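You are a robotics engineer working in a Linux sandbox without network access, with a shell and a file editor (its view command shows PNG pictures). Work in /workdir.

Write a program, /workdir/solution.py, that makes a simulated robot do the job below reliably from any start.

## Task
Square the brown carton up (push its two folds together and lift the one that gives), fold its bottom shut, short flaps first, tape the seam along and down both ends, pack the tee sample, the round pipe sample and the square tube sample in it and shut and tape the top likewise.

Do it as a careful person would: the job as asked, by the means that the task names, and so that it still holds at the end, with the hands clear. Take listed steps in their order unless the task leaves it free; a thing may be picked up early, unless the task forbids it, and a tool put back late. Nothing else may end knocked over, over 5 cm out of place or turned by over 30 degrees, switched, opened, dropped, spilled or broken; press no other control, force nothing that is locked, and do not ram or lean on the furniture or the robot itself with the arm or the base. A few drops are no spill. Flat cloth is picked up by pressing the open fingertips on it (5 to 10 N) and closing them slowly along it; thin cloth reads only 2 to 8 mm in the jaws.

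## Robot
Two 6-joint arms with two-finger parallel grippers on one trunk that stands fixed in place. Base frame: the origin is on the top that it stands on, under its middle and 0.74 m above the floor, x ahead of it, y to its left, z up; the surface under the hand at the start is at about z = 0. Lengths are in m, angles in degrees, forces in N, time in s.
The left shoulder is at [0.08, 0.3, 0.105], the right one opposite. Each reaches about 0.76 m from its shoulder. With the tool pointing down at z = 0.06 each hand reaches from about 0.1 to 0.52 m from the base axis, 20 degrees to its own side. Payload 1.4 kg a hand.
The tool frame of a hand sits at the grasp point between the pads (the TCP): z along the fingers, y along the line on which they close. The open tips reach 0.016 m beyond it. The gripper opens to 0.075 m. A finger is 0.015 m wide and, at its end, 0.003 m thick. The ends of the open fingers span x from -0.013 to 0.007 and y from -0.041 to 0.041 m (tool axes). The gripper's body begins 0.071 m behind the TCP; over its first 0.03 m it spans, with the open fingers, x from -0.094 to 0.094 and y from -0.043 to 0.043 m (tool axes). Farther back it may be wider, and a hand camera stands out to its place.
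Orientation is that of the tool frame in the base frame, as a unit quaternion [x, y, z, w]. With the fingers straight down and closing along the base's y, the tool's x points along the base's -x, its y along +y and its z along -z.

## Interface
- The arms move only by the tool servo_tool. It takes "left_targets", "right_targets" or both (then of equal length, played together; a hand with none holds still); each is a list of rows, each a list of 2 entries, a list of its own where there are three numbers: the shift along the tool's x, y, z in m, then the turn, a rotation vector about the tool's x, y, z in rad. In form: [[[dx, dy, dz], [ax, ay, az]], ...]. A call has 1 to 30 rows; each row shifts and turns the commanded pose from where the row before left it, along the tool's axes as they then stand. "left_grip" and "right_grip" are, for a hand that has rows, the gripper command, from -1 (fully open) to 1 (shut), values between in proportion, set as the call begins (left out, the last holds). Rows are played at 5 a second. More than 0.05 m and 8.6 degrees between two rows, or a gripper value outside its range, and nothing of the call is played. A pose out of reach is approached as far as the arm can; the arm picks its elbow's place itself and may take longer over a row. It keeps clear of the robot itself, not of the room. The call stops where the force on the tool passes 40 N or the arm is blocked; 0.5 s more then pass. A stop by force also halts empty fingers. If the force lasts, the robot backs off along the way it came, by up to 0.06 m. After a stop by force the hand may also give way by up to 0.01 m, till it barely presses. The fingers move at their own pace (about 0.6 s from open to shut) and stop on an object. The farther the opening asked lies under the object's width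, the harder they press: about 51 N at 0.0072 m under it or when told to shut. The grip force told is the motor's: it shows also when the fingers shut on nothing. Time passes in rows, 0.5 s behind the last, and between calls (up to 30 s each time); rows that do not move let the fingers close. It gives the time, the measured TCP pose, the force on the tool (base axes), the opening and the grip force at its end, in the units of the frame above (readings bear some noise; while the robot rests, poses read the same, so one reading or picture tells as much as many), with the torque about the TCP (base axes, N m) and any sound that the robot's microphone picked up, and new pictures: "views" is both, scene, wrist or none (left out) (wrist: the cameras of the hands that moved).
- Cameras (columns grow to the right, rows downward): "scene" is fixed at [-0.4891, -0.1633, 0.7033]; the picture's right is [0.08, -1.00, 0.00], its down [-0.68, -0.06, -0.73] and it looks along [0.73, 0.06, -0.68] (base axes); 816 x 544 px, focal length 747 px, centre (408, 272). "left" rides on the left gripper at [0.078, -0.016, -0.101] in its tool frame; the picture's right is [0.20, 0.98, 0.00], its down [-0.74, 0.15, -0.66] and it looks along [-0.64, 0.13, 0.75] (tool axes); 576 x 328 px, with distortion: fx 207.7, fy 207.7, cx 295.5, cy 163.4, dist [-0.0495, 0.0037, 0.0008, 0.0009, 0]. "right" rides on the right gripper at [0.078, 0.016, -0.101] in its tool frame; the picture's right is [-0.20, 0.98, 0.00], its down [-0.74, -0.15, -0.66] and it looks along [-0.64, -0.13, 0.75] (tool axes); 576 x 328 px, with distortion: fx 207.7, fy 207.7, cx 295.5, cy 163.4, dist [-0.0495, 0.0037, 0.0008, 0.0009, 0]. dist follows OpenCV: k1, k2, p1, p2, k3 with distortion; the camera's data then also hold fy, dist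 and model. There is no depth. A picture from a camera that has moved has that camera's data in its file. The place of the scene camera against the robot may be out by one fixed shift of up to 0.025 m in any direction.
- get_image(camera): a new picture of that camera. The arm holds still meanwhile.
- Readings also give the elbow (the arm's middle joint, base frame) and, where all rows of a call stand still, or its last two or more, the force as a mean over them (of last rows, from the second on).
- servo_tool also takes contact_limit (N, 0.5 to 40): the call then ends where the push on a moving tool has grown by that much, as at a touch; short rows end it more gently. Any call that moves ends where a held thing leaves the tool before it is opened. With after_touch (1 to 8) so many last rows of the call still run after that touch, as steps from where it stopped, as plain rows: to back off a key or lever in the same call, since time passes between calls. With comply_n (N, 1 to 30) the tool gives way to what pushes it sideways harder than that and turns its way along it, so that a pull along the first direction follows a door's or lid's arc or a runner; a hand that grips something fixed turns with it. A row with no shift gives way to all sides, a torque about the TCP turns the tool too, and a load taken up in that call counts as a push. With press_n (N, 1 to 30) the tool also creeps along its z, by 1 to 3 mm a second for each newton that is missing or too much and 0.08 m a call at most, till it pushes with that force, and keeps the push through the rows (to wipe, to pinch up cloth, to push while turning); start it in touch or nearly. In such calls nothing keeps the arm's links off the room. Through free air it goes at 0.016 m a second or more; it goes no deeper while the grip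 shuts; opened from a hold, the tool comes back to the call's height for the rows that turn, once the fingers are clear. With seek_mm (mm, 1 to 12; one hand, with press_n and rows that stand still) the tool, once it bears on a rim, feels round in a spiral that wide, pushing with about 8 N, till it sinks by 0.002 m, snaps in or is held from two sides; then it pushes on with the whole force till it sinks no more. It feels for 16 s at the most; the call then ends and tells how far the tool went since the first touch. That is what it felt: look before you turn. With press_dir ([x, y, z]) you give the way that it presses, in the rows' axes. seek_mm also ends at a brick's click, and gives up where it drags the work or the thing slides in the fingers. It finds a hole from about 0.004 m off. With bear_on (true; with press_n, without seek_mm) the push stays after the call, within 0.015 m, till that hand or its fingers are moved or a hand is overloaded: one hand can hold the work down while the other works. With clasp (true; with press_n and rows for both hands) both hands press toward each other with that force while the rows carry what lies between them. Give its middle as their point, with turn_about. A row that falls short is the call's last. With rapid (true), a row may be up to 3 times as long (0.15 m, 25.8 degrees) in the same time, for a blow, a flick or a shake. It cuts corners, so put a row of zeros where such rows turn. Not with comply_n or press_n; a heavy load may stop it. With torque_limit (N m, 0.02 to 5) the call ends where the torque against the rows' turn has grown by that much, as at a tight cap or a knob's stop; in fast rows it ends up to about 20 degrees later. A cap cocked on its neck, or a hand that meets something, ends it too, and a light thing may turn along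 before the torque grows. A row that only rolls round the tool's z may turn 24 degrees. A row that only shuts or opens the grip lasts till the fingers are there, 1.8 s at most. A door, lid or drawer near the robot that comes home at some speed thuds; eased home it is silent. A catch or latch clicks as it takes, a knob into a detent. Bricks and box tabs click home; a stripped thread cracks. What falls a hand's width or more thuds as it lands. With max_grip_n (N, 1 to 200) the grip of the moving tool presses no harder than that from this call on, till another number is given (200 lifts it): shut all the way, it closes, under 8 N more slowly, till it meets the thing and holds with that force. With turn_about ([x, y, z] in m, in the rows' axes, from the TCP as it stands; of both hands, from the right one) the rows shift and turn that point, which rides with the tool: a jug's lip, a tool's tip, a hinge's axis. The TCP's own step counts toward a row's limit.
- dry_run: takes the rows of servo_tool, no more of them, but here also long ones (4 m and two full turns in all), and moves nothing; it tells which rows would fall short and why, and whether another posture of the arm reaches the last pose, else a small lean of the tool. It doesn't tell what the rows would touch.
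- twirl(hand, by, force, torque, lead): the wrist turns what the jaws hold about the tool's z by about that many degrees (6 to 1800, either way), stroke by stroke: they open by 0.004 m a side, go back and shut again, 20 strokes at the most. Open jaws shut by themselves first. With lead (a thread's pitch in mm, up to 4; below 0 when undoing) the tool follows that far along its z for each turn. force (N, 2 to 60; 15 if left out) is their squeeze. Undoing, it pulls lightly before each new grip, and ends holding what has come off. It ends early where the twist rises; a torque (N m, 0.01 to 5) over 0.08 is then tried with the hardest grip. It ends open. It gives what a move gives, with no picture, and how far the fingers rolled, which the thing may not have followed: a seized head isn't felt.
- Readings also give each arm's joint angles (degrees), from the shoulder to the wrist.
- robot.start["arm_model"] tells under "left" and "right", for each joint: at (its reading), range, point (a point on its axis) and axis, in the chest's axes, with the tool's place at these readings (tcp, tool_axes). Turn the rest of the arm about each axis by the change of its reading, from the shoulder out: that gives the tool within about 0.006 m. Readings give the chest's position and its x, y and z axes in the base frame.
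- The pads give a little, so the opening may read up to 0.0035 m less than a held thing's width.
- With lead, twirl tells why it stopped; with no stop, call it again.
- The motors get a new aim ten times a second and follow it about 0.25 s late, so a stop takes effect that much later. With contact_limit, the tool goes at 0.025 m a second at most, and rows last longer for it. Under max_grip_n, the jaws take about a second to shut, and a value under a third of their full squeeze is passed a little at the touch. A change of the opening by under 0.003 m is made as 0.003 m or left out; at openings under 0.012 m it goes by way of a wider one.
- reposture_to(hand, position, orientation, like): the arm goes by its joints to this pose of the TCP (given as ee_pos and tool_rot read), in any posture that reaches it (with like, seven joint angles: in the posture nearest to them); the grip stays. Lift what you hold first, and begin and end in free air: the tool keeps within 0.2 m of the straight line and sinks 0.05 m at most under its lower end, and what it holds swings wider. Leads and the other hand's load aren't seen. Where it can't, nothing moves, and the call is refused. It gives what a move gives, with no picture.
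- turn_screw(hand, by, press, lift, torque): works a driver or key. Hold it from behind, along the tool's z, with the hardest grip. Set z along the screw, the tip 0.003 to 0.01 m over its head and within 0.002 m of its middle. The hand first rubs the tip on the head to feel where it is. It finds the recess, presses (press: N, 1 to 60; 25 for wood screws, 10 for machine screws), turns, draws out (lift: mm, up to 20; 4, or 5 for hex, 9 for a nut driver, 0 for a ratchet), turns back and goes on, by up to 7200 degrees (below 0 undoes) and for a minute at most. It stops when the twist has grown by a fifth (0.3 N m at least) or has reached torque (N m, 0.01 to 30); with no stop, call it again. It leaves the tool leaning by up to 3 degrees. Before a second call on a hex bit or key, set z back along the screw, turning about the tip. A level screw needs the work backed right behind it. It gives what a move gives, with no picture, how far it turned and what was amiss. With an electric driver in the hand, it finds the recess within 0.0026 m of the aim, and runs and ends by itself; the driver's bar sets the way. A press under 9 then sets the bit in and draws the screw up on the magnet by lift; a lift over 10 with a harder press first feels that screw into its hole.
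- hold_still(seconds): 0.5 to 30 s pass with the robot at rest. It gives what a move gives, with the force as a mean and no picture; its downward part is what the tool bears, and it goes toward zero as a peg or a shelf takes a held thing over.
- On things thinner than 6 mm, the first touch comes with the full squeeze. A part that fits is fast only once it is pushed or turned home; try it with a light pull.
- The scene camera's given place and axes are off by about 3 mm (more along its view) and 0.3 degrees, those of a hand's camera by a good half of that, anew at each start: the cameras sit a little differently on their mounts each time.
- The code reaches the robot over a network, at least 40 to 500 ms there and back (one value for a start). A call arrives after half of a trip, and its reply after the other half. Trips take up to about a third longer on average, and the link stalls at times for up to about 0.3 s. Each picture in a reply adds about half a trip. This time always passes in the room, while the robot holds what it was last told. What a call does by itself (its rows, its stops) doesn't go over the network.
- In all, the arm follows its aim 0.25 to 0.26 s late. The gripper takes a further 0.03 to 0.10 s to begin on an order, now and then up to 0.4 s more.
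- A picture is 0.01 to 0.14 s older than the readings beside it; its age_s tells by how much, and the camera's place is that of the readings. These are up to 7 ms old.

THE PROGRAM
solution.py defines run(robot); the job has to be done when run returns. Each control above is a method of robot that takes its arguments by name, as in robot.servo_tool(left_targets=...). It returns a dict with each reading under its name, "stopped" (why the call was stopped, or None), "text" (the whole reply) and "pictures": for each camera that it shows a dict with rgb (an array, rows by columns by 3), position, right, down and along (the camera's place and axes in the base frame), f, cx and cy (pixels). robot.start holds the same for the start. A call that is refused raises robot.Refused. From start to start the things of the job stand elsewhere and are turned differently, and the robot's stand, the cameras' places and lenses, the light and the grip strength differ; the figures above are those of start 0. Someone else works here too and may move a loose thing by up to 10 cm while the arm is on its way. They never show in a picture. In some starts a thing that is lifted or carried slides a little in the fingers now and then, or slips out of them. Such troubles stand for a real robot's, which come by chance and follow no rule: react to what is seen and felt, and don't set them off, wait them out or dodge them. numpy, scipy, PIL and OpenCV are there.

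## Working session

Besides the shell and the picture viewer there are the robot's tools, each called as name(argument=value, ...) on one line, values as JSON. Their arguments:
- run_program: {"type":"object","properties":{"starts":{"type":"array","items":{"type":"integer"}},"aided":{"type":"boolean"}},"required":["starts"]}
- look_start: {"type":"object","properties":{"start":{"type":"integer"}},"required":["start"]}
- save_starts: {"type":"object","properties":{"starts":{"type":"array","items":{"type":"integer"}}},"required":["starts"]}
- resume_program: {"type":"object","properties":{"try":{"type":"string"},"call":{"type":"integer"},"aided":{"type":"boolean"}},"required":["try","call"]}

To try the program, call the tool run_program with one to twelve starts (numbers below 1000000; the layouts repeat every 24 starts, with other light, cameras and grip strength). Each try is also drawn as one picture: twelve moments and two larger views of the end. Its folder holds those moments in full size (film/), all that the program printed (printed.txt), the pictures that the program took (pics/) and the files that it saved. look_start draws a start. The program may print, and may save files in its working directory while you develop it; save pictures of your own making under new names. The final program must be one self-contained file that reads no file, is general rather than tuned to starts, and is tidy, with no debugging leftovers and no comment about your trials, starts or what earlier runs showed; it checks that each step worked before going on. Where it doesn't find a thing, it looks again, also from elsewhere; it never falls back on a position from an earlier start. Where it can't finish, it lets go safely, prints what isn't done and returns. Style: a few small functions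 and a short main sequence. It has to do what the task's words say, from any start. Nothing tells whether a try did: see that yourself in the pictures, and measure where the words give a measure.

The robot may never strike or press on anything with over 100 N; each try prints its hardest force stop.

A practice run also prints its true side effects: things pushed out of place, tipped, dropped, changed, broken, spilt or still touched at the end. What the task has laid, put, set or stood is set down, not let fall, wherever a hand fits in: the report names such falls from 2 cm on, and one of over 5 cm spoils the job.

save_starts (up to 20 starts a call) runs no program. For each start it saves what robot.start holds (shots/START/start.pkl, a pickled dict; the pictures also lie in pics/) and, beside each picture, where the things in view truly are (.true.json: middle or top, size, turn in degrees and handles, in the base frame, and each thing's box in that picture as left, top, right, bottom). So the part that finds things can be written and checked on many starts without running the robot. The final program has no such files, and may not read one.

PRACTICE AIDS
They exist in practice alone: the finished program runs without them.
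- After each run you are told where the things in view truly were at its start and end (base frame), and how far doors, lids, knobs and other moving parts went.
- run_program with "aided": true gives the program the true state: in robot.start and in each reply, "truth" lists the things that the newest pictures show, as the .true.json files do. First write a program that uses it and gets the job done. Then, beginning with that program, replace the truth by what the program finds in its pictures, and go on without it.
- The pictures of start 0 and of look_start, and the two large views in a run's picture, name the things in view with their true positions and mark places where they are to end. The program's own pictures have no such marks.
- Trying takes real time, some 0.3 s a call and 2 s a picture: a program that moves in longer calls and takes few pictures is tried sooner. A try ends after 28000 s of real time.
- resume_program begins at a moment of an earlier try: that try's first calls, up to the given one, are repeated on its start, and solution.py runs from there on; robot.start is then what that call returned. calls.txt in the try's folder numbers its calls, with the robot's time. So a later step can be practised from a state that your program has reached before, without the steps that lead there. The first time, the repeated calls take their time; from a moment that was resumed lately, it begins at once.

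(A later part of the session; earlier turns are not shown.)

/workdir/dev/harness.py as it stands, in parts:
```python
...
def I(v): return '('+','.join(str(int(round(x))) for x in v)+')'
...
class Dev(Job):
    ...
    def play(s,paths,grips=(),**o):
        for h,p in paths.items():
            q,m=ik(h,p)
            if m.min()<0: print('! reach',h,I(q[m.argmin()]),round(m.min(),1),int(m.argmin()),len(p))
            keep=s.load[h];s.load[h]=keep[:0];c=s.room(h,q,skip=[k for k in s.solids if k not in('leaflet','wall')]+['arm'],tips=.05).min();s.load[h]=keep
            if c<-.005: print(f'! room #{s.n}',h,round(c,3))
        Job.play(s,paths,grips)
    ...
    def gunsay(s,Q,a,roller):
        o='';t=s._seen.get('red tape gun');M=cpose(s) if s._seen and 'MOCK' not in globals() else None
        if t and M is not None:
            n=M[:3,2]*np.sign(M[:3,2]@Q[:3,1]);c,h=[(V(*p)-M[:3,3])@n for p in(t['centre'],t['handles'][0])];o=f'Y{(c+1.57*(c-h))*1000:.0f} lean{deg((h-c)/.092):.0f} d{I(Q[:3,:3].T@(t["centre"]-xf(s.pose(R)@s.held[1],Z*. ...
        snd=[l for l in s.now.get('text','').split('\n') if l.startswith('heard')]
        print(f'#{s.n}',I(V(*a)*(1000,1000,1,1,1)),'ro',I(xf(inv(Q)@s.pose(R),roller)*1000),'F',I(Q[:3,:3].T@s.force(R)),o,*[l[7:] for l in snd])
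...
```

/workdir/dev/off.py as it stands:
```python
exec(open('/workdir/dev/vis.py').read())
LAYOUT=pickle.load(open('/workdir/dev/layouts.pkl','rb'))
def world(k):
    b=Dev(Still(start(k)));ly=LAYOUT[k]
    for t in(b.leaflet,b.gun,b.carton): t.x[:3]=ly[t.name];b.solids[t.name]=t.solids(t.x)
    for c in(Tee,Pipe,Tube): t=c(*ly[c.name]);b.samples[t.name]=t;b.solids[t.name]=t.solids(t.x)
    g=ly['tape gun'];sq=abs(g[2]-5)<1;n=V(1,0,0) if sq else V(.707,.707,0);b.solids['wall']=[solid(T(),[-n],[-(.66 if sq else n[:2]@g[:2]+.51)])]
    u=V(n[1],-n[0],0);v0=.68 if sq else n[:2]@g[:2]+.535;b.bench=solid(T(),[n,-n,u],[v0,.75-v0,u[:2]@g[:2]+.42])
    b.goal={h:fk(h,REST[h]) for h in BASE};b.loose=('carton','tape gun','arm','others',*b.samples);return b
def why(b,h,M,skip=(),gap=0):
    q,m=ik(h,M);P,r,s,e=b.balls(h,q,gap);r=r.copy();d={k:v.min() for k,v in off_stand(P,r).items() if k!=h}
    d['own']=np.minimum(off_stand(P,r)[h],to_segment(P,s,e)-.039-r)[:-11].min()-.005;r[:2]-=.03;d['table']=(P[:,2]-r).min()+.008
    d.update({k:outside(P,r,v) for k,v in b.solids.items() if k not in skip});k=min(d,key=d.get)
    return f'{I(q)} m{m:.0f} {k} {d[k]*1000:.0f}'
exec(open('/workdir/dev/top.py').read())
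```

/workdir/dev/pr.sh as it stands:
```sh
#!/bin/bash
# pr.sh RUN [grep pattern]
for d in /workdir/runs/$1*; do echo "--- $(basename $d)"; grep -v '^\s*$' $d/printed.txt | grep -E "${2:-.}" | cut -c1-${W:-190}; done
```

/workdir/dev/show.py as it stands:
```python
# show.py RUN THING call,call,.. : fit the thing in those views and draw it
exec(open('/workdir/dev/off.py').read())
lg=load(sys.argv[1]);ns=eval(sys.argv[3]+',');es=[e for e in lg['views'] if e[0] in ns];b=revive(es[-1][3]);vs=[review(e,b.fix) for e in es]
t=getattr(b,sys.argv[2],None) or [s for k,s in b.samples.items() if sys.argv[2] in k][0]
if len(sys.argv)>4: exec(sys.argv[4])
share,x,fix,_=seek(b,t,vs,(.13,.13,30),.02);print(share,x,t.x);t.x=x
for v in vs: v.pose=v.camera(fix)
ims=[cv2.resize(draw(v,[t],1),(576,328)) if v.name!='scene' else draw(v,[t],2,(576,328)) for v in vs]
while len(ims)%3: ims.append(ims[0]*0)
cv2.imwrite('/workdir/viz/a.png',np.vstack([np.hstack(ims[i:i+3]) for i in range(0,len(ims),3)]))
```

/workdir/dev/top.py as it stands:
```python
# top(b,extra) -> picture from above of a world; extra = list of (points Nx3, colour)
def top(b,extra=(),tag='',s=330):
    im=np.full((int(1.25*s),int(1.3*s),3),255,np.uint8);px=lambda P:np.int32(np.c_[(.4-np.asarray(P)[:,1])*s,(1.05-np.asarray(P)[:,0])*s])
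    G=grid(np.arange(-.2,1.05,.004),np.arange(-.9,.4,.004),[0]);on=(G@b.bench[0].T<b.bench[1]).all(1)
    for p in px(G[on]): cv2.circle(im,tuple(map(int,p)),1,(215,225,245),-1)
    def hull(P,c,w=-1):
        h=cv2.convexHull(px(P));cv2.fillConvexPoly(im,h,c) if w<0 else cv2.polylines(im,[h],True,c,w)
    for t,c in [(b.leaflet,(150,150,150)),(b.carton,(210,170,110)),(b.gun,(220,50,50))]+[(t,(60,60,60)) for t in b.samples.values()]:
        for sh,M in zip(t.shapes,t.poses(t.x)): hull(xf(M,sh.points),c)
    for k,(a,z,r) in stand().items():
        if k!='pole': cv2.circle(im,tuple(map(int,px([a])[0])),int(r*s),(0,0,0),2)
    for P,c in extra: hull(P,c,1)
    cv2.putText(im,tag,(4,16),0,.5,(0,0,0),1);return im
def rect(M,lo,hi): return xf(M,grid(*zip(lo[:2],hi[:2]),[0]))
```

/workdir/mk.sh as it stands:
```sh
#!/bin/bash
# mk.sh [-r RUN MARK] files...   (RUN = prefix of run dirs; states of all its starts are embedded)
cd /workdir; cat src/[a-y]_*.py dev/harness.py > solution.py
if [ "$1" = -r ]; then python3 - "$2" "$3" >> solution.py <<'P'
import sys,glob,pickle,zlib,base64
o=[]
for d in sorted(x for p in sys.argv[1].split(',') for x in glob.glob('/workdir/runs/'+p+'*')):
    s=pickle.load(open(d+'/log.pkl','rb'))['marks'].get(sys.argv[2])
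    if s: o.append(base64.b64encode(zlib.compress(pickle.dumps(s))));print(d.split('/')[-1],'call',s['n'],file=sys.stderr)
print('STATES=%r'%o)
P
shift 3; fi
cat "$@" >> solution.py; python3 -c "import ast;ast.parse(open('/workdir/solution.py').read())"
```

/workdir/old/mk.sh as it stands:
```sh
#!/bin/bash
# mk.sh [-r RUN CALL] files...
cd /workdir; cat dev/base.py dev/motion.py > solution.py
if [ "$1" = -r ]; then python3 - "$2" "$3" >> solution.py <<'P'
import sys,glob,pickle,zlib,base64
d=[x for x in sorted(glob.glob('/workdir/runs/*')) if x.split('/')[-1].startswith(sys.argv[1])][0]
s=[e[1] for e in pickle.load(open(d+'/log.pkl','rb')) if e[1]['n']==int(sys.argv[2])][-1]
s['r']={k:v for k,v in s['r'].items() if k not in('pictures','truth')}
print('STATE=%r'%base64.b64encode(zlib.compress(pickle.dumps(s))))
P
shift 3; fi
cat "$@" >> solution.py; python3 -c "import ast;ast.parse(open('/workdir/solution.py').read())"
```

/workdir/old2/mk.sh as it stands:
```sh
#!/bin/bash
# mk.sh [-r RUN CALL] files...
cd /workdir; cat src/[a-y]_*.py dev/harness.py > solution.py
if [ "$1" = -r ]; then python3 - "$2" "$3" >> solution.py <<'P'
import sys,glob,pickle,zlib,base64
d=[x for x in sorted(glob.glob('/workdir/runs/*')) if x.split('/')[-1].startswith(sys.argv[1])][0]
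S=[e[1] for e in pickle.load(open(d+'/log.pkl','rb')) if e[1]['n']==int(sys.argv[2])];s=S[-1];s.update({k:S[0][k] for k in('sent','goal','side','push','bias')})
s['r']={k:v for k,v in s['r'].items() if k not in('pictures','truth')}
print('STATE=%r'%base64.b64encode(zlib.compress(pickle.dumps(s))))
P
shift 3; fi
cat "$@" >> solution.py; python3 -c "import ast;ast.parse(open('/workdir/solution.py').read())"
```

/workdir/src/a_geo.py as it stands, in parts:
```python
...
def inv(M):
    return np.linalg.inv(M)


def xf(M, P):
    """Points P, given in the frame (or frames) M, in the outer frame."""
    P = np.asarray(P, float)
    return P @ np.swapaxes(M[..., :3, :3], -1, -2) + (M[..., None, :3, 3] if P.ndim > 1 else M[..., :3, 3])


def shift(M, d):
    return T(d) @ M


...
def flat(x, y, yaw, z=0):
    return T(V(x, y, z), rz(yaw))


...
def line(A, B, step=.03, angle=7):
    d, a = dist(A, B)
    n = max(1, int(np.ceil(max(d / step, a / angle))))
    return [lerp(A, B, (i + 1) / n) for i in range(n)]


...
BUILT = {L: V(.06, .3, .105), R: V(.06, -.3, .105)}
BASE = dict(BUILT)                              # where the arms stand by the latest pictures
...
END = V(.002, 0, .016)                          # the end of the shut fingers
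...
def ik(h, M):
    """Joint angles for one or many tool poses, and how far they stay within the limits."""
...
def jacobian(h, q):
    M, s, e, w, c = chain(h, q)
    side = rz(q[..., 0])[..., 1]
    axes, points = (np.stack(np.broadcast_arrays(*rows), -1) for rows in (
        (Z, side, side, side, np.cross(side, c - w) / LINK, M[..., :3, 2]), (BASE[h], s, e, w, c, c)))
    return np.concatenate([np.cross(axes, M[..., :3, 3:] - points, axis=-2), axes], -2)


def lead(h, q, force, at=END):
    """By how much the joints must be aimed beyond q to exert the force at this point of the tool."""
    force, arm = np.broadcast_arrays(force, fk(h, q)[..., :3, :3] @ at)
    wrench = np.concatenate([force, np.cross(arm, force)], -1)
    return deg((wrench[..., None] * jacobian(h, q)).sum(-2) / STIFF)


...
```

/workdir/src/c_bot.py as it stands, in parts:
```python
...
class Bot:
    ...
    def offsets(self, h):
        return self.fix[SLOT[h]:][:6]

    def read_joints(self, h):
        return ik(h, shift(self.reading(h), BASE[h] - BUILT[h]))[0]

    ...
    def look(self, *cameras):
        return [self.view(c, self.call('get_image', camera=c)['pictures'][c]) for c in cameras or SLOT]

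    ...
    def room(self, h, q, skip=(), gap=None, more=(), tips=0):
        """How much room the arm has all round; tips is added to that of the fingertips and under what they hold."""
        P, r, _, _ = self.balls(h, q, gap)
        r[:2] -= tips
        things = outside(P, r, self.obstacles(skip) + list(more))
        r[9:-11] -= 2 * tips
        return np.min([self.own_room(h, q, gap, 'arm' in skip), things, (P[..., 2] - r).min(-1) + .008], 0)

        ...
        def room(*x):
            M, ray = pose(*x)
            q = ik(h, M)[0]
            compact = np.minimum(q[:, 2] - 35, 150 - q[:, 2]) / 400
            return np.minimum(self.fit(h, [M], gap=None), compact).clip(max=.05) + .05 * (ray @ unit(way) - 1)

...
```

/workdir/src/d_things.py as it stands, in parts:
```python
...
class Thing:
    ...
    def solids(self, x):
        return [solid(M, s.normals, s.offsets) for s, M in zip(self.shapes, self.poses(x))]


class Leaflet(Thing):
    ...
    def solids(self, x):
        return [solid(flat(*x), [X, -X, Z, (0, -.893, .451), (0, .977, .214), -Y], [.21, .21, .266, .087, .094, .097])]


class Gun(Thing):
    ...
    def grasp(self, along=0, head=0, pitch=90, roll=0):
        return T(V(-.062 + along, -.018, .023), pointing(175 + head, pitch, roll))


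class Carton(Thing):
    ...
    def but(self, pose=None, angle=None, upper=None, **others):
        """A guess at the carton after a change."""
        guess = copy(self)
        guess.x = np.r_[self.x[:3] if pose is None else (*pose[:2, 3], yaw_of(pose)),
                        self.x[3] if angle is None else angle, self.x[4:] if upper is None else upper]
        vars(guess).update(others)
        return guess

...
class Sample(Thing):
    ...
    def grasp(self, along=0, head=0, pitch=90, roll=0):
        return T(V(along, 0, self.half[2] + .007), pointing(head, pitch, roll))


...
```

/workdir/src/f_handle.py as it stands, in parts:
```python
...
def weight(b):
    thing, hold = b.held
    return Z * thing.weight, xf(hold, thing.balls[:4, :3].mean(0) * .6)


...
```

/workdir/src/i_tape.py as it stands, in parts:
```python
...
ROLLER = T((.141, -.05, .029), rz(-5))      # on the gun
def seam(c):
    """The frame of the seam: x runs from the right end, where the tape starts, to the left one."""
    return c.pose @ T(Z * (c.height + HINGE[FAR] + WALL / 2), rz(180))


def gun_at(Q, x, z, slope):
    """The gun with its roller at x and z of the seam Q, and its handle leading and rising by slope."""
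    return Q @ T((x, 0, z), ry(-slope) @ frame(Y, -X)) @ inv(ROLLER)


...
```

```bash
cd /workdir && cat dev/harness.py dev/p.sh dev/hist.py dev/j2.py; dev/p.sh 077 | tail -30; python3 dev/hist.py 077 494 503 r
```

```text
# ---- development harness (not part of the final program)
import pickle,time,base64,zlib,traceback
np.set_printoptions(precision=4,suppress=True,linewidth=200)
def I(v): return '('+','.join(str(int(round(x))) for x in v)+')'
MM=V(1000,1000,1)
def pack(o):
    if isinstance(o,Thing): return ('THING',type(o).__name__,{k:pack(v) for k,v in o.__dict__.items() if k not in('shapes',)})
    if isinstance(o,dict): return {k:pack(v) for k,v in o.items()}
    if isinstance(o,list): return [pack(v) for v in o]
    if isinstance(o,tuple) and o and isinstance(o[0],Thing): return [pack(v) for v in o]
    return o
def unpack(o):
    if isinstance(o,tuple) and len(o)==3 and isinstance(o[0],str) and o[0]=='THING': t=globals()[o[1]].__new__(globals()[o[1]]);t.__dict__.update(unpack(o[2]));return t
    if isinstance(o,dict): return {k:unpack(v) for k,v in o.items()}
    if isinstance(o,list): return [unpack(v) for v in o]
    return o
class Dev(Job):
    def __init__(s,robot,state=None):
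        Job.__init__(s,robot);s.n=0;s.truth={};s._log=[];s._views=[];s._marks={}
        if state: state.pop('r',0);state.pop('seen',0);s.__dict__.update(unpack(state));BASE.update({h:BUILT[h]+s.fix[SLOT[h]+6:][:3] for h in BASE})
        if s.held: s.held=(s.samples.get(s.held[0].name,s.gun),s.held[1])
        s.note(s.now)
    def note(s,r):
        if 'truth' not in r and 'time' not in r: return
        s._seen={t['name']:t for t in r.get('truth',[]) or []};s.truth.update(s._seen)
    def snap(s):
        d=pack({k:v for k,v in s.__dict__.items() if k not in('robot','now') and not k.startswith('_')})
        d['seen']=s._seen;d['r']={k:v for k,v in s.now.items() if k not in('pictures','truth','text')};return pickle.loads(pickle.dumps(d))
    def mark(s,name): s._marks[name]=s.snap();print(f'== {name} @{s.n} t{s.now["time"]:.0f}',carton_state(s))
    def call(s,control,**a):
        r=Job.call(s,control,**a);s.n+=1;s.note(r)
        msg=[l for l in r.get('text','').split('\n') if 'out of reach' in l or 'stopped' in l or 'sound' in l or ('heard' in l and 'rip' not in l and 'snap' not in l)]
        if control=='dry_run' and ('short by' in r['text'] or not hasattr(s,'_dry')): s._dry=1;print('   dry',r['text'][:200].replace('\n',' '));msg=0
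        if msg: print(f'   >>#{s.n}',[l[:40]+'..'+l[-110:] if len(l)>160 else l for l in msg])
        s._log.append(pickle.loads(pickle.dumps(dict(n=s.n,seen=s._seen,r={k:v for k,v in s.now.items() if k not in('pictures','truth','text')},goal=s.goal,fix=s.fix,push=s.push))));return r
    def view(s,name,picture):
        v=Job.view(s,name,picture);v.n=s.n
        if SAVE: s._views.append((s.n,name,dict(picture,rgb=cv2.imencode('.png',picture['rgb'])[1]),dict(s.snap(),bare=0,inland=0)))
        return v
    def play(s,paths,grips=(),**o):
        for h,p in paths.items():
            q,m=ik(h,p)
            if m.min()<0: print('! reach',h,I(q[m.argmin()]),round(m.min(),1),int(m.argmin()),len(p))
            keep=s.load[h];s.load[h]=keep[:0];c=s.room(h,q,skip=[k for k in s.solids if k not in('leaflet','wall')]+['arm'],tips=.05).min();s.load[h]=keep
            if c<-.005: print(f'! room #{s.n}',h,round(c,3))
        Job.play(s,paths,grips)
    def force(s,h): return np.array(s.now.get(h+'_mean force',s.now[h+'_wrist_force']))
    def say(s,tag,*hs):
        print(f'#{s.n} {tag}',*[f'|{h[0]} p{I(s.pose(h)[:3,3]*1000)} e{I((s.pose(h)-s.goal[h])[:3,3]*1000)} a{I(deg(rotvec(s.pose(h)[:3,:3]@s.goal[h][:3,:3].T)))} F{I(s.force(h))} g{s.gap(h)*1000:.0f}' for h in hs],carton_state(s))
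    def gunsay(s,Q,a,roller):
        o='';t=s._seen.get('red tape gun');M=cpose(s) if s._seen and 'MOCK' not in globals() else None
        if t and M is not None:
            n=M[:3,2]*np.sign(M[:3,2]@Q[:3,1]);c,h=[(V(*p)-M[:3,3])@n for p in(t['centre'],t['handles'][0])];o=f'Y{(c+1.57*(c-h))*1000:.0f} lean{deg((h-c)/.092):.0f} d{I(Q[:3,:3].T@(t["centre"]-xf(s.pose(R)@s.held[1],Z*.029))*1000)} C{I(xf(inv(Q),M[:3,3])[:2]*1000)}{wrap(yaw_of(M)-yaw_of(Q),180):.0f}'
        snd=[l for l in s.now.get('text','').split('\n') if l.startswith('heard')]
        print(f'#{s.n}',I(V(*a)*(1000,1000,1,1,1)),'ro',I(xf(inv(Q)@s.pose(R),roller)*1000),'F',I(Q[:3,:3].T@s.force(R)),o,*[l[7:] for l in snd])
SAVE=True
def part(b,n): return b._seen.get(('brown carton '+n).strip())
def W(b):
    for k in('left','right','back'):
        t=part(b,k+' wall')
        if t: return 180-t['now'] if k=='back' else t['now']
    return 90
def cpose(b):
    """true pose of the carton: origin mid of the walls, x to the right wall, y to the top, z to the back wall"""
    w=rad(W(b));s=V(np.cos(w),0,np.sin(w));n=V(s[2],0,-s[0])
    Q={'left wall':(V(-.11,0,0)-n*.002,n),'right wall':(V(.11,0,0)+n*.002,-n),'back wall':(s*.075+V(0,0,.002),V(0,0,-1)),'':(-s*.075-V(0,0,.002),V(0,0,1))};P={k:v[0] for k,v in Q.items()}
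    for w,(p,n) in Q.items():
        w=w.split(' ')[0] or 'front'
        for e,k in(('top',1),('bottom',-1)):
            t=part(b,f'{w} {e} flap')
            if t: a=rad(t['now']);P[f'{w} {e} flap']=p+n*.0375*np.sin(a)+V(0,k*((.0465 if w in('left','right') else .0505)+.0375*np.cos(a)),0)
    K=[k for k in P if part(b,k)]
    if len(K)<3: return None
    A=np.array([P[k] for k in K],float);B=np.array([part(b,k)['centre'] for k in K])
    r=Rotation.align_vectors(B-B.mean(0),A-A.mean(0))[0].as_matrix();return T(B.mean(0)-r@A.mean(0),r)
def carton_state(b):
    if 'MOCK' in globals() or not b._seen: return ''
    g=lambda n:(f"{part(b,n)['now']:.0f}" if part(b,n) else '?');o=f'W{W(b):.1f}'
    for e in('bottom','top'):
        f='/'.join(g(f'{w} {e} flap') for w in('left','right','front','back'))
        if f.strip('-0?/'): o+=' '+e[0].upper()+f
    M=cpose(b)
    if M is not None: o+=f" C{I(M[:3,3]*1000)}{I(Rotation.from_matrix(M[:3,:3]).as_euler('ZYX',degrees=True))}"
    return o
def true_x(b,t):
    if t.name=='carton':
        M=cpose(b)
        if M is None: return None
        w=W(b) if (M[2,2]>.7 or M[2,1]>.7) else 180-W(b)
        p=M[:3,3]-(0 if t.height else M[:3,0]*.075*np.cos(rad(w)));return V(*p[:2],yaw_of(M),w)
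    k=[v for n,v in b._seen.items() if t.name in n and not t.name=='carton']
    return V(*k[0]['centre'][:2],k[0].get('yaw',0)) if k else None
_find=find
def find(b,ts,views,*a,**k):
    t0=time.time();ok=t=_find(b,ts,views,*a,**k)
    if not ok: print(f'#{b.n} NOT FOUND {ts[0].name} {len(views)}v');return ok
    x=true_x(b,t)
    if VERB: print(f'#{b.n} find {t.name} {len(views)}v {t.share:.2f} {I(t.x*np.r_[MM,[1]*(len(t.x)-3)]) if t.name=="carton" else I(t.x*MM)}',f'g{ts.index(t)}'*(len(ts)>1),'' if x is None else f'err {I((t.x[:2]-x[:2])*1000)}{I(wrap(t.x[2:len(x)]-x[2:],180))}')
    return ok
VERB=True
def run(robot):
    st=None
    if 'STATES' in globals():
        S=[pickle.loads(zlib.decompress(base64.b64decode(x))) for x in STATES];st=min(S,key=lambda s:abs(s['r']['time']-robot.start['time'])+norm(np.subtract(s['r']['right_ee_pos'],robot.start['right_ee_pos'])))
    b=Dev(robot,st)
    try: job(b)
    except Trouble as e: print('TROUBLE',e,[f'{f.name}:{f.lineno}' for f in traceback.extract_tb(e.__traceback__)][1:-1])
    except Exception: print(traceback.format_exc())
    b.mark('end');pickle.dump({'log':b._log,'views':b._views,'marks':b._marks},open('log.pkl','wb'));print('\n'+' '*2500)
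_identify=identify
def identify(b,p,views):
    _identify(b,p,views);print('#ID',I(p*1000),[(k[:3],round(float(t.share),2),I(t.x*MM)) for k,t in b.samples.items()])
#!/bin/bash
# p.sh RUN [grep] : compact print
/workdir/dev/pr.sh "$@" | sed -E 's/ a\([-0-9,]+\)//g; s/ g0 / /g; s/ T[-0-9?\/]+ / /; s/ p\([-0-9,]+\)//g; s/-0\b/0/g' | uniq | cut -c1-200
# hist.py RUN a b [lr] : state per call, tips in the true carton frame
exec(open('/workdir/dev/vis.py').read())
lg=load(sys.argv[1])['log'];a,z=int(sys.argv[2]),int(sys.argv[3]);hs=[h for h in BASE if h[0] in (sys.argv[4] if len(sys.argv)>4 else 'lr')];last=None
for e in lg:
    if a<=e['n']<=z:
        b=Dev(Still(e['r']));b.fix=e['fix'];BASE.update({h:BUILT[h]+b.fix[SLOT[h]+6:][:3] for h in BASE});b._seen=e['seen'];M=cpose(b) if b._seen else None
        if M is not None and M[2,1]<-.7: M=M@T(axes=rx(90))
        elif M is not None and M[2,1]>.7: M=M@T(axes=rx(-90))
        o=''.join(f" |{h[0]} {'t'+I(xf(inv(M)@b.pose(h),END)*1000) if M is not None else I(b.pose(h)[:3,3]*1000)} e{I((np.eye(3) if M is None else M[:3,:3].T)@(b.pose(h)-e['goal'][h])[:3,3]*1000)} F{I((np.eye(3) if M is None else M[:3,:3].T)@b.force(h))} g{b.gap(h)*1000:.0f}" for h in hs)
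        s=carton_state(b).replace('T1/-0/?/0','')
        k=(e['r']['time'])
        if k!=last: print(e['n'],o,s)
        last=k
def job(b):
    if 'STATES' not in globals(): survey(b);b.mark('survey')
    loose=('carton','tape gun','arm','others',*b.samples)
    b.gun_home=b.gun.pose
    C=flat(*choose(lambda *x:squaring_room(b,*x),(.25,-.17,-55),(.1,.2,45),.015));S=flat(.31,-.2,-50);print('place',I(C[:2,3]*1000),round(yaw_of(C)))
    P=turning_place(b);print('turn',I(P[:2,3]*1000),round(yaw_of(P)))
    zone=[box(P,(-.2,-.15,0),(.2,.17,1)),box(C,(-.24,-.14,0),(.345,.14,1)),box(S,(-.2,-.15,0),(.25,.15,1)),box(b.carton.pose,(-.11,-.126,0),(.26,.126,1))]
    for t in(b.gun,*b.samples.values()): set_aside(b,t,zone)
    b.mark('clear')
    square_up(b,C);b.mark('square')
    swing(b,P,(-.025,.065),(-.014,.1505),.172,[b.carton.but(angle=180-b.carton.x[3],height=.127)]);b.mark('stood')
    slide(b,S);b.mark('station')
#500 (-143,-16,90,6,0) ro (-125,1,-22) F (-6,2,-9) Y-1 lean1 d(-1,0,2) C(1,2)1 rip
#501 (-100,-10,80,0,9) ro (-126,13,-34) F (-10,1,0) Y21 lean-5 d(0,1,0) C(1,2)1
   dry every row is in reach
#503 (-70,-34,72,0,11) ro (-125,26,-44) F (-12,2,3) Y33 lean-7 d(-3,-1,2) C(1,2)1 snap
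#514 side |l e(-3,-4,-2) F(1,-1,20) W87.5 B95/95/54/65 C(285,-84,126)(-57,0,-90)
== aside @514 t793 W87.5 B95/95/54/65 C(285,-84,126)(-57,0,-90)
#516 (-25,-44,66,0,10) ro (-34,52,-89) F (-11,1,2) Y87 lean-4 d(-1,-1,-3) C(97,-78)-11
#518 (25,-89,62,0,10) ro (-44,55,-83) F (-13,1,8) Y98 lean-2 d(-2,2,1) C(101,-81)-13
#520 (60,-83,60,0,10) ro (-32,64,-68) F (-16,1,-1) Y97 lean1 d(-3,4,-2) C(108,-89)-18
#522 (90,-68,58,0,10) ro (75,22,-89) F (-5,3,-8) Y102 lean4 d(3,7,-3) C(107,-93)-18
#524 (98,-89,56,0,8) ro (94,14,-102) F (-2,1,0) Y102 lean5 d(4,7,-2) C(107,-93)-18
#526 (94,-114,40,0,0) ro (87,5,-106) F (-1,-1,1) Y97 lean9 d(4,6,-3) C(107,-93)-18
#528 (87,-116,38,-5,0) ro (45,23,-85) F (0,1,1) Y103 lean7 d(5,6,-2) C(108,-91)-18
#530 (45,-116,38,-5,0) ro (-2,35,-84) F (6,5,-2) Y104 lean3 d(4,8,-1) C(108,-90)-18
#532 (-2,-137,38,-5,0) ro (-47,35,-104) F (6,7,2) Y110 lean-1 d(6,13,1) C(107,-94)-18
#534 (-47,-162,38,-5,0) ro (-81,26,-129) F (7,7,2) Y112 lean-1 d(6,13,2) C(101,-107)-16
#536 (-81,-162,46,-5,0) ro (-119,32,-145) F (4,7,-10) Y122 lean-5 d(7,14,-2) C(99,-110)-14
#538 (-81,-162,54,-5,0) ro (-105,25,-165) F (8,7,-13) Y116 lean-4 d(9,14,-1) C(99,-112)-13
#540 (-81,-162,60,-5,0) ro (-121,11,-143) F (1,0,-9) Y104 lean-5 d(8,14,-2) C(99,-105)-12
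#542 (-81,-162,66,-5,0) ro (-140,6,-125) F (4,-2,-10) Y94 lean-6 d(7,14,-3) C(100,-100)-12
#544 (-81,-162,72,-5,0) ro (-146,3,-128) F (4,-2,-10) Y88 lean-5 d(7,14,-2) C(100,-100)-12
#546 (-51,-162,72,0,0) ro (-55,-1,-152) F (-5,0,1) Y94 lean-5 d(4,14,0) C(100,-100)-12
#549 (-51,45,60,0,0) ro (-57,-1,51) F (-4,1,-11) Y96 lean-3 d(6,16,0) C(100,-99)-12
== put @565 t864 W87.4 B95/95/51/53 C(278,-69,126)(-62,0,-90)
#568 find carton 3v 0.68 (282,-68,-63,92,94,54,94,52) g1 err (5,0)(-1,-1)
#tint (-99,-99,-99,-99,1,1,1,1,2,2,3,2,3,3,5,4,3,1,1,0,0,-99,-99,-99,-99)
#tint (-99,-99,-99,-99,1,1,1,1,2,2,3,2,3,3,5,4,3,1,1,0,0,1,0,0,0)
#tint (6,6,6,6,1,1,1,1,2,2,3,2,3,3,5,4,3,1,1,0,0,1,0,0,0)
TROUBLE the tape does not cover the seam ['job:1907']
== end @578 t881 W87.4 B95/95/51/53 C(277,-69,126)(-62,0,-90)
494  |r t(185,27,202) e(-5,-1,3) F(-6,-3,-8) g22 W87.4 B95/95/90/90 T1/?/2/? C(296,-208,126)(-45,0,-90)
495  |r t(191,27,199) e(0,0,1) F(-6,-3,-10) g22 W87.4 B95/95/90/90 T1/?/2/? C(296,-208,126)(-45,0,-90)
496  |r t(171,27,197) e(6,1,-1) F(7,0,-1) g22 W87.4 B95/95/90/90 T1/?/2/? C(296,-208,126)(-45,0,-90)
497  |r t(173,29,202) e(6,2,3) F(12,1,1) g22 W87.4 B95/95/90/90 T1/?/2/? C(296,-208,126)(-45,0,-90)
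498  |r t(175,27,200) e(4,1,1) F(9,0,-1) g22 W87.4 B95/95/90/90 T1/?/2/? C(296,-208,126)(-45,0,-90)
499  |r t(168,27,225) e(3,0,-12) F(4,-3,-10) g22 W87.4 B95/95/90/90 T1/?/2/? C(296,-208,126)(-45,0,-90)
500  |r t(159,27,236) e(0,1,-8) F(6,-2,-9) g22 W87.4 B95/95/90/90 T1/?/2/? C(296,-208,126)(-45,0,-90)
501  |r t(110,26,224) e(29,-1,-25) F(10,-1,0) g22 W87.4 B95/95/90/90 T1/?/2/? C(296,-208,126)(-45,0,-90)
503  |r t(67,22,204) e(43,-6,-16) F(12,-2,3) g22 W87.4 B95/95/90/90 T1/?/2/? C(296,-208,126)(-45,0,-90)
```

```bash
cd /workdir && cat > dev/j4.py <<'E'
def job(b):
    Q, hold = seam(b.carton), b.held[1]
    roller = xf(hold, ROLLER[:3, 3])
    def roll(x, z, slope, ahead=0, down=0,wait=0):
        force = Q[:3, 0] * ahead
        b.push = {R: [weight(b), (force - Z * down, roller)], L: [(-.6 * force - 19 * Z, END)]}
        G=gun_at(Q, x, z, slope) @ inv(hold)
        b.play({R: line(b.goal[R], G, .006, 3)+[G]*wait, L: [b.goal[L]]})
        b.gunsay(Q, (x, z, slope, ahead, down), roller)
        print('    goal',np.round(ik(R,G)[0]-b.offsets(R),1),'sent',np.round(ik(R,shift(b.sent[R],BASE[R]-BUILT[R]))[0],1),'read',np.round(b.read_joints(R),1),'rep',b.now['right_joint angles'])
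    print('bias',b.bias[R])
    roll(-.19,-.06,94)
    roll(-.19,-.06,94,3.5)
    roll(-.19,-.06,94,7)
    roll(-.19,-.06,94,7,0,5)
    roll(-.18,-.06,94,7,0,0)
    roll(-.17,-.06,94,7,0,0)
    roll(-.16,-.06,94,7,0,0)
    roll(-.15,-.06,94,7,0,0)
    b.look()
    roll(-.14,-.06,94,7,0,0)
    roll(-.13,-.06,94,7,0,0)
    b.look()
E
./mk.sh -r 077_start12 held dev/j4.py
```

```text
077_start12 call 495
```

resume_program(try="077_start12", call=495, aided=true)

```text
start 12: the program ran to its end; ended at 784 s after 16 calls; force stops 0; side effects: lab carton back bottom is still touched; lab carton front bottom is still touched; lab tape gun is still touched; picture: runs/078_start12/film.png
truly, at the start (base frame, m): tee sample middle [0.763, -0.298, 0.018], turned 95.0 degrees; brown carton inside top [0.145, -0.155, 0.079], turned -72.0 degrees; round pipe sample middle [0.749, -0.124, 0.019], turned 77.0 degrees; square tube sample middle [0.68, -0.454, 0.015], turned -110.0 degrees; brown carton back top flap middle [0.318, -0.257, 0.011], turned to 0.0 degrees (shut 90.0, open 0.0); brown carton back wall middle [0.233, -0.284, 0.011], turned to 178.0 degrees (shut 90.0, open 0.0); red tape gun middle [0.471, -0.48, 0.029], turned 50.0 degrees; leaflet middle [0.466, 0.017, 0.133], turned -43.0 degrees; brown carton front top flap middle [0.273, -0.114, 0.002], turned to 0.0 degrees (shut 90.0, open 0.0); brown carton back bottom flap middle [0.149, -0.311, 0.011], turned to 0.0 degrees (shut 90.0, open 0.0); brown carton left top flap middle [0.258, -0.082, 0.008], turned to 0.0 degrees (shut 90.0, open 0.0); brown carton left wall middle [0.177, -0.108, 0.008], turned to 2.0 degrees (shut 90.0, open 0.0); brown carton front bottom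 flap middle [0.103, -0.168, 0.002], turned to 0.0 degrees (shut 90.0, open 0.0); brown carton left bottom flap middle [0.096, -0.133, 0.008], turned to 0.0 degrees (shut 90.0, open 0.0)
truly, at the end (base frame, m): brown carton middle [0.239, -0.261, 0.126], turned -45.0 degrees; tee sample middle [0.763, -0.298, 0.018], turned 95.0 degrees; brown carton inside top [0.293, -0.206, 0.171], turned -45.0 degrees; round pipe sample middle [0.749, -0.124, 0.019], turned 77.0 degrees; brown carton left bottom flap middle [0.242, -0.158, 0.17], turned to 95.4 degrees (shut 90.0, open 0.0); brown carton front bottom flap middle [0.266, -0.234, 0.177], turned to 90.4 degrees (shut 90.0, open 0.0); brown carton back bottom flap middle [0.325, -0.183, 0.177], turned to 90.4 degrees (shut 90.0, open 0.0); brown carton left wall middle [0.216, -0.13, 0.126], turned to 87.4 degrees (shut 90.0, open 0.0); red tape gun middle [0.422, -0.336, 0.262], turned 92.0 degrees; brown carton back wall middle [0.352, -0.156, 0.126], turned to 92.6 degrees (shut 90.0, open 0.0); brown carton right bottom flap middle [0.349, -0.259, 0.17], turned to 95.0 degrees (shut 90.0, open 0.0); brown carton left top flap middle [0.216, -0.13, 0.041], turned to 0.8 degrees (shut 90.0, open 0.0); brown carton front top flap middle [0.24, -0.26, 0.038], turned to 1.5 degrees (shut 90.0, open 0.0); leaflet middle [0.465, 0.017, 0.133], turned -43.0 degrees
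truly, parts that move: brown carton back top flap turns from 90 (shut) to 0 (open) degrees: 0 at the start, 0 to 1.2 on the way, 1.1 at the end; brown carton back wall turns from 90 (shut) to 0 (open) degrees: 178 at the start, 92.6 to 178 on the way, 92.6 at the end; brown carton front top flap turns from 90 (shut) to 0 (open) degrees: 0 at the start, 0 to 2 on the way, 1.5 at the end; brown carton back bottom flap turns from 90 (shut) to 0 (open) degrees: 0 at the start, 0 to 90.4 on the way, 90.4 at the end; brown carton left top flap turns from 90 (shut) to 0 (open) degrees: 0 at the start, 0 to 0.8 on the way, 0.8 at the end; brown carton left wall turns from 90 (shut) to 0 (open) degrees: 2 at the start, 2 to 87.4 on the way, 87.4 at the end; brown carton front bottom flap turns from 90 (shut) to 0 (open) degrees: 0 at the start, 0 to 90.5 on the way, 90.4 at the end; brown carton left bottom flap turns from 90 (shut) to 0 (open) degrees: 0 at the start, 0 to 95.4 on the way, 95.4 at the end
```

```bash
cd /workdir && head -60 runs/078_start12/printed.txt | cut -c1-260; python3 dev/show.py 078 gun 508 509 510 511 2>&1 | tail -3; ls runs/078_start12/pics | tail
```

```text
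bias [ 0.4039  0.5875 -0.6797  1.1746  0.8163 -0.6138]
#496 (-190,-60,94,0,0) ro (-187,1,-60) F (7,-1,-10) Y-1 lean0 d(3,-1,0) C(1,2)1
    goal [-34.4  -4.4 104.4  -7.1 -83.   -5.1] sent [-34.4  -4.5 101.6  -7.9 -83.4  -6.8] read [-34.3  -4.7 104.2  -5.3 -82.6  -6. ] rep [-34.3, -4.6, 0.0, 104.2, -5.2, 7.4, -6.1]
#497 (-190,-60,94,4,0) ro (-148,5,-54) F (-2,0,-1) Y-0 lean0 d(5,0,-3) C(1,2)1
    goal [-34.4  -4.4 104.4  -7.1 -83.   -5.1] sent [-33.8  -4.5 102.2  -2.7 -86.6  -1.7] read [-34.2  -4.3 103.   -1.7 -85.9  -1.7] rep [-34.2, -4.3, 0.0, 102.9, -1.6, 4.1, -1.8]
#498 (-190,-60,94,7,0) ro (-146,5,-59) F (-8,1,0) Y-0 lean0 d(10,1,-2) C(1,2)1
    goal [-34.4  -4.4 104.4  -7.1 -83.   -5.1] sent [-33.3  -4.6 102.8   2.4 -88.    3.3] read [-33.8  -3.6 102.5   0.9 -85.2  -3.3] rep [-33.8, -3.5, 0.0, 102.3, 1.5, 4.8, -3.8]
#499 (-190,-60,94,7,0) ro (-133,6,-57) F (-8,1,-1) Y-2 lean1 d(3,0,5) C(1,2)1
    goal [-34.4  -4.4 104.4  -7.1 -83.   -5.1] sent [-33.3  -4.6 102.8   2.4 -88.    3.3] read [-33.8  -3.6 102.9   1.1 -85.1  -0.9] rep [-33.8, -3.6, 0.0, 103.0, 0.9, 4.8, -0.7]
#500 (-180,-60,94,7,0) ro (-132,7,-63) F (-12,2,0) Y-2 lean1 d(3,0,6) C(1,2)1
    goal [-34.   -6.5 106.4  -7.2 -82.6  -4.9] sent [-32.1  -7.6 106.6   2.  -88.    4.5] read [-33.7  -5.4 104.9   2.  -84.8  -3.6] rep [-33.7, -5.5, 0.0, 105.0, 1.5, 5.3, -3.3]
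#501 (-170,-60,94,7,0) ro (-132,6,-63) F (-13,2,0) Y-1 lean1 d(4,0,7) C(1,2)1
    goal [-33.6  -8.7 108.2  -7.2 -82.2  -4.7] sent [-31.7  -9.7 108.5   2.1 -87.5   5.5] read [-33.5  -7.5 107.1  -0.5 -84.2  -3.1] rep [-33.5, -7.5, 0.0, 107.0, -0.1, 5.9, -3.3]
#502 (-160,-60,94,7,0) ro (-131,6,-63) F (-13,3,0) Y-2 lean2 d(3,0,6) C(1,2)1
    goal [-33.2 -10.8 110.1  -7.  -81.8  -4.5] sent [-31.2 -11.8 110.3   2.4 -87.    5.7] read [-33.5  -9.6 108.9  -1.6 -83.3  -2.9] rep [-33.5, -9.6, 0.0, 109.0, -1.8, 6.7, -2.8]
#503 (-150,-60,94,7,0) ro (-128,4,-62) F (-15,3,-1) Y-2 lean2 d(1,-1,6) C(1,2)1
    goal [-32.7 -12.9 111.8  -6.9 -81.4  -4.3] sent [-30.8 -13.9 112.    2.5 -86.6   5.9] read [-33.1 -11.9 111.5  -4.8 -82.5  -1.4] rep [-33.1, -11.9, 0.0, 111.4, -4.7, 7.5, -1.4]
#507 (-140,-60,94,7,0) ro (-126,3,-62) F (-14,3,1) Y-2 lean2 d(0,0,7) C(1,2)1
    goal [-32.2 -15.1 113.4  -6.6 -80.9  -4.1] sent [-30.3 -16.  113.6   2.7 -86.1   6.1] read [-32.9 -14.1 113.5  -6.6 -81.6  -0.7] rep [-32.9, -14.1, 0.0, 113.5, -6.6, 8.4, -0.7]
#508 (-130,-60,94,7,0) ro (-125,2,-62) F (-12,2,-2) Y-2 lean2 d(0,0,7) C(1,2)1
    goal [-31.7 -17.2 115.   -6.2 -80.3  -3.9] sent [-29.8 -18.1 115.2   3.  -85.5   6.3] read [-32.3 -16.3 114.9  -6.4 -80.4  -1.9] rep [-32.3, -16.2, 0.0, 115.0, -6.8, 9.5, -1.6]
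== end @511 t784 W87.4 B95/95/90/90 T1/?/2/? C(296,-208,126)(-45,0,-90)

                                                                                                                                                                                                                                                                    
    lg=load(sys.argv[1]);ns=eval(sys.argv[3]+',');es=[e for e in lg['views'] if e[0] in ns];b=revive(es[-1][3]);vs=[review(e,b.fix) for e in es]
                                                                                                     ~~^^^^
IndexError: list index out of range
562_right.json
562_right.png
563_scene.json
563_scene.png
566_left.json
566_left.png
567_right.json
567_right.png
568_scene.json
568_scene.png
```

```bash
cd /workdir && cat dev/off.py | head -50; cat dev/show.py; grep -n "ro (" runs/061*/printed.txt | head -5
```

```text
exec(open('/workdir/dev/vis.py').read())
LAYOUT=pickle.load(open('/workdir/dev/layouts.pkl','rb'))
def world(k):
    b=Dev(Still(start(k)));ly=LAYOUT[k]
    for t in(b.leaflet,b.gun,b.carton): t.x[:3]=ly[t.name];b.solids[t.name]=t.solids(t.x)
    for c in(Tee,Pipe,Tube): t=c(*ly[c.name]);b.samples[t.name]=t;b.solids[t.name]=t.solids(t.x)
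    g=ly['tape gun'];sq=abs(g[2]-5)<1;n=V(1,0,0) if sq else V(.707,.707,0);b.solids['wall']=[solid(T(),[-n],[-(.66 if sq else n[:2]@g[:2]+.51)])]
    u=V(n[1],-n[0],0);v0=.68 if sq else n[:2]@g[:2]+.535;b.bench=solid(T(),[n,-n,u],[v0,.75-v0,u[:2]@g[:2]+.42])
    b.goal={h:fk(h,REST[h]) for h in BASE};b.loose=('carton','tape gun','arm','others',*b.samples);return b
def why(b,h,M,skip=(),gap=0):
    q,m=ik(h,M);P,r,s,e=b.balls(h,q,gap);r=r.copy();d={k:v.min() for k,v in off_stand(P,r).items() if k!=h}
    d['own']=np.minimum(off_stand(P,r)[h],to_segment(P,s,e)-.039-r)[:-11].min()-.005;r[:2]-=.03;d['table']=(P[:,2]-r).min()+.008
    d.update({k:outside(P,r,v) for k,v in b.solids.items() if k not in skip});k=min(d,key=d.get)
    return f'{I(q)} m{m:.0f} {k} {d[k]*1000:.0f}'
exec(open('/workdir/dev/top.py').read())
# show.py RUN THING call,call,.. : fit the thing in those views and draw it
exec(open('/workdir/dev/off.py').read())
lg=load(sys.argv[1]);ns=eval(sys.argv[3]+',');es=[e for e in lg['views'] if e[0] in ns];b=revive(es[-1][3]);vs=[review(e,b.fix) for e in es]
t=getattr(b,sys.argv[2],None) or [s for k,s in b.samples.items() if sys.argv[2] in k][0]
if len(sys.argv)>4: exec(sys.argv[4])
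share,x,fix,_=seek(b,t,vs,(.13,.13,30),.02);print(share,x,t.x);t.x=x
for v in vs: v.pose=v.camera(fix)
ims=[cv2.resize(draw(v,[t],1),(576,328)) if v.name!='scene' else draw(v,[t],2,(576,328)) for v in vs]
while len(ims)%3: ims.append(ims[0]*0)
cv2.imwrite('/workdir/viz/a.png',np.vstack([np.hstack(ims[i:i+3]) for i in range(0,len(ims),3)]))
```

```bash
cd /workdir && cat > dev/scan5.py <<'E'
exec(open('/workdir/dev/off.py').read())
b=world(12)
for k in list(b.solids):
    if k not in('leaflet','wall'): del b.solids[k]
way=[(-.16,-.06,92,0,0),(-.1265,-.06,92,6,0),(-.1265,-.01,90,6,0),(-.1,.0125,80,0,9),(-.07,.0125,72,0,10),(0,.0125,64,0,10),(.11,.0125,56,0,8),(.1265,-.012,38,-5,0),(.1265,-.06,38,-5,0),(.1265,-.06,60,-5,0),(.16,-.06,60,0,0)]
for H in(.127,.053):
  for st in((.31,-.2,-50),(.296,-.208,-45),(.31,-.2,-60),(.33,-.2,-55)):
    for pitch in(70,80,90,105):
        c=b.carton.but(flat(*st),90,(95,90,95,90),height=H);Q=seam(c);hold=inv(b.gun.grasp(0,0,pitch));roller=xf(hold,ROLLER[:3,3]);o=[]
        for x,z,s,a,d in way:
            M=gun_at(Q,x,z,s)@inv(hold);q,m=ik(R,M);ld=lead(R,q,Q[:3,0]*a-Z*d,roller)
            J=jacobian(R,q);o.append((q,m,q+ld,b.room(R,q,['arm'],.02)))
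        q=np.array([k[0] for k in o]);l=np.array([k[2] for k in o])
        print(H,st,pitch,'q5',I(l[:,4]),'q4',I([l[:,3].min(),l[:,3].max()]),'q6',I([l[:,5].min(),l[:,5].max()]),'m',round(min(k[1] for k in o)),'room',I([k[3]*1000 for k in o]))
E
python3 dev/scan5.py
```

```text
0.127 (0.31, -0.2, -50) 70 q5 (-62,-63,-63,-63,-55,-16,43,50,50,45,47) q4 (-88,6) q6 (-71,50) m 0 room (131,130,128,123,115,105,115,42,25,97,70)
0.127 (0.31, -0.2, -50) 80 q5 (-69,-70,-70,-63,-51,-4,52,62,62,55,56) q4 (-56,22) q6 (-67,34) m 16 room (130,128,127,121,115,108,118,35,23,99,68)
0.127 (0.31, -0.2, -50) 90 q5 (-70,-73,-72,-58,-44,7,58,72,72,63,63) q4 (-26,35) q6 (-57,11) m 18 room (129,127,127,123,117,112,111,17,5,92,60)
0.127 (0.31, -0.2, -50) 105 q5 (-63,-68,-66,-46,-29,19,59,80,80,68,66) q4 (30,59) q6 (-30,0) m 12 room (131,129,130,127,122,119,103,0,-16,85,54)
0.127 (0.296, -0.208, -45) 70 q5 (-66,-67,-67,-71,-67,-33,46,54,54,48,51) q4 (-99,8) q6 (-73,61) m -11 room (131,130,130,125,116,101,110,24,9,89,58)
0.127 (0.296, -0.208, -45) 80 q5 (-73,-75,-75,-72,-64,-19,57,66,66,59,61) q4 (-68,27) q6 (-69,43) m 8 room (130,129,128,122,115,104,109,19,3,87,57)
0.127 (0.296, -0.208, -45) 90 q5 (-76,-80,-79,-67,-57,-4,62,76,76,67,67) q4 (-23,40) q6 (-57,11) m 9 room (130,128,128,123,117,109,109,18,0,87,58)
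0.127 (0.296, -0.208, -45) 105 q5 (-68,-72,-71,-54,-40,13,61,82,82,70,69) q4 (42,68) q6 (-39,5) m 10 room (131,130,130,128,122,117,106,2,-7,91,59)
0.127 (0.31, -0.2, -60) 70 q5 (-58,-58,-58,-52,-37,10,48,53,53,49,50) q4 (-77,2) q6 (-72,42) m 11 room (129,126,125,117,111,108,110,37,22,86,56)
0.127 (0.31, -0.2, -60) 80 q5 (-63,-64,-63,-51,-31,21,57,64,64,59,59) q4 (-50,17) q6 (-68,28) m 24 room (127,124,123,118,112,111,103,25,9,80,52)
0.127 (0.31, -0.2, -60) 90 q5 (-64,-66,-65,-46,-23,29,62,74,74,67,66) q4 (-28,35) q6 (-57,11) m 19 room (127,124,125,120,115,115,100,21,3,78,52)
0.127 (0.31, -0.2, -60) 105 q5 (-58,-61,-60,-34,-10,34,61,81,81,70,68) q4 (34,56) q6 (-23,3) m 11 room (129,127,128,125,121,122,105,32,15,83,62)
0.127 (0.33, -0.2, -55) 70 q5 (-59,-59,-59,-56,-46,-9,39,47,47,41,43) q4 (-80,2) q6 (-70,43) m 8 room (131,129,128,122,116,109,119,56,42,109,78)
0.127 (0.33, -0.2, -55) 80 q5 (-64,-65,-65,-55,-41,2,48,58,58,51,53) q4 (-49,17) q6 (-66,29) m 24 room (130,128,127,122,116,111,121,41,26,102,71)
0.127 (0.33, -0.2, -55) 90 q5 (-65,-68,-67,-51,-34,11,54,68,68,59,59) q4 (-27,30) q6 (-57,11) m 23 room (129,127,127,123,118,115,119,30,14,98,68)
0.127 (0.33, -0.2, -55) 105 q5 (-59,-63,-61,-40,-21,21,56,78,78,65,63) q4 (21,54) q6 (-26,-4) m 15 room (130,129,130,127,123,122,118,29,12,98,72)
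0.053 (0.31, -0.2, -50) 70 q5 (-62,-63,-63,-63,-55,-16,43,50,50,45,47) q4 (-109,-4) q6 (-71,50) m -21 room (122,122,130,124,114,99,96,16,-2,72,44)
0.053 (0.31, -0.2, -50) 80 q5 (-69,-70,-70,-63,-51,-4,52,62,62,55,56) q4 (-76,12) q6 (-67,34) m 12 room (131,130,128,120,111,101,96,16,-1,73,47)
0.053 (0.31, -0.2, -50) 90 q5 (-70,-73,-72,-58,-44,7,58,72,72,63,63) q4 (-47,24) q6 (-57,11) m 18 room (130,128,127,120,112,105,91,-1,-11,75,42)
0.053 (0.31, -0.2, -50) 105 q5 (-63,-68,-66,-46,-29,19,59,80,80,68,66) q4 (12,44) q6 (-30,0) m 12 room (130,129,129,124,117,113,80,-24,-38,64,32)
0.053 (0.296, -0.208, -45) 70 q5 (-66,-67,-67,-71,-67,-33,46,54,54,48,51) q4 (-119,-1) q6 (-73,61) m -31 room (122,122,131,127,117,93,89,1,-12,67,35)
0.053 (0.296, -0.208, -45) 80 q5 (-73,-75,-75,-72,-64,-19,57,66,66,59,61) q4 (-87,18) q6 (-69,43) m 1 room (131,130,129,122,111,96,86,-6,-21,65,33)
0.053 (0.296, -0.208, -45) 90 q5 (-76,-80,-79,-67,-57,-4,62,76,76,67,67) q4 (-45,31) q6 (-57,11) m 9 room (130,129,127,121,112,101,85,-9,-26,63,33)
0.053 (0.296, -0.208, -45) 105 q5 (-68,-72,-71,-54,-40,13,61,82,82,70,69) q4 (25,51) q6 (-39,5) m 10 room (131,129,129,124,117,110,87,-12,-21,66,38)
0.053 (0.31, -0.2, -60) 70 q5 (-58,-58,-58,-52,-37,10,48,53,53,49,50) q4 (-100,-10) q6 (-72,42) m -12 room (122,122,127,117,107,103,88,14,0,66,35)
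0.053 (0.31, -0.2, -60) 80 q5 (-63,-64,-63,-51,-31,21,57,64,64,59,59) q4 (-72,5) q6 (-68,28) m 12 room (129,126,124,115,107,105,80,0,-15,59,29)
0.053 (0.31, -0.2, -60) 90 q5 (-64,-66,-65,-46,-23,29,62,74,74,67,66) q4 (-48,23) q6 (-57,11) m 19 room (127,124,123,116,110,110,76,-6,-23,55,27)
0.053 (0.31, -0.2, -60) 105 q5 (-58,-61,-60,-34,-10,34,61,81,81,70,68) q4 (17,43) q6 (-23,3) m 11 room (128,126,126,121,116,117,79,6,-10,58,35)
0.053 (0.33, -0.2, -55) 70 q5 (-59,-59,-59,-56,-46,-9,39,47,47,41,43) q4 (-101,-11) q6 (-70,43) m -13 room (122,122,130,124,115,105,111,35,23,90,58)
0.053 (0.33, -0.2, -55) 80 q5 (-64,-65,-65,-55,-41,2,48,58,58,51,53) q4 (-70,5) q6 (-66,29) m 15 room (131,129,128,121,113,106,102,18,5,82,50)
0.053 (0.33, -0.2, -55) 90 q5 (-65,-68,-67,-51,-34,11,54,68,68,59,59) q4 (-48,18) q6 (-57,11) m 23 room (130,128,127,121,114,110,96,5,-10,76,45)
0.053 (0.33, -0.2, -55) 105 q5 (-59,-63,-61,-40,-21,21,56,78,78,65,63) q4 (4,41) q6 (-26,-4) m 15 room (130,129,128,124,119,117,93,3,-15,74,46)
```

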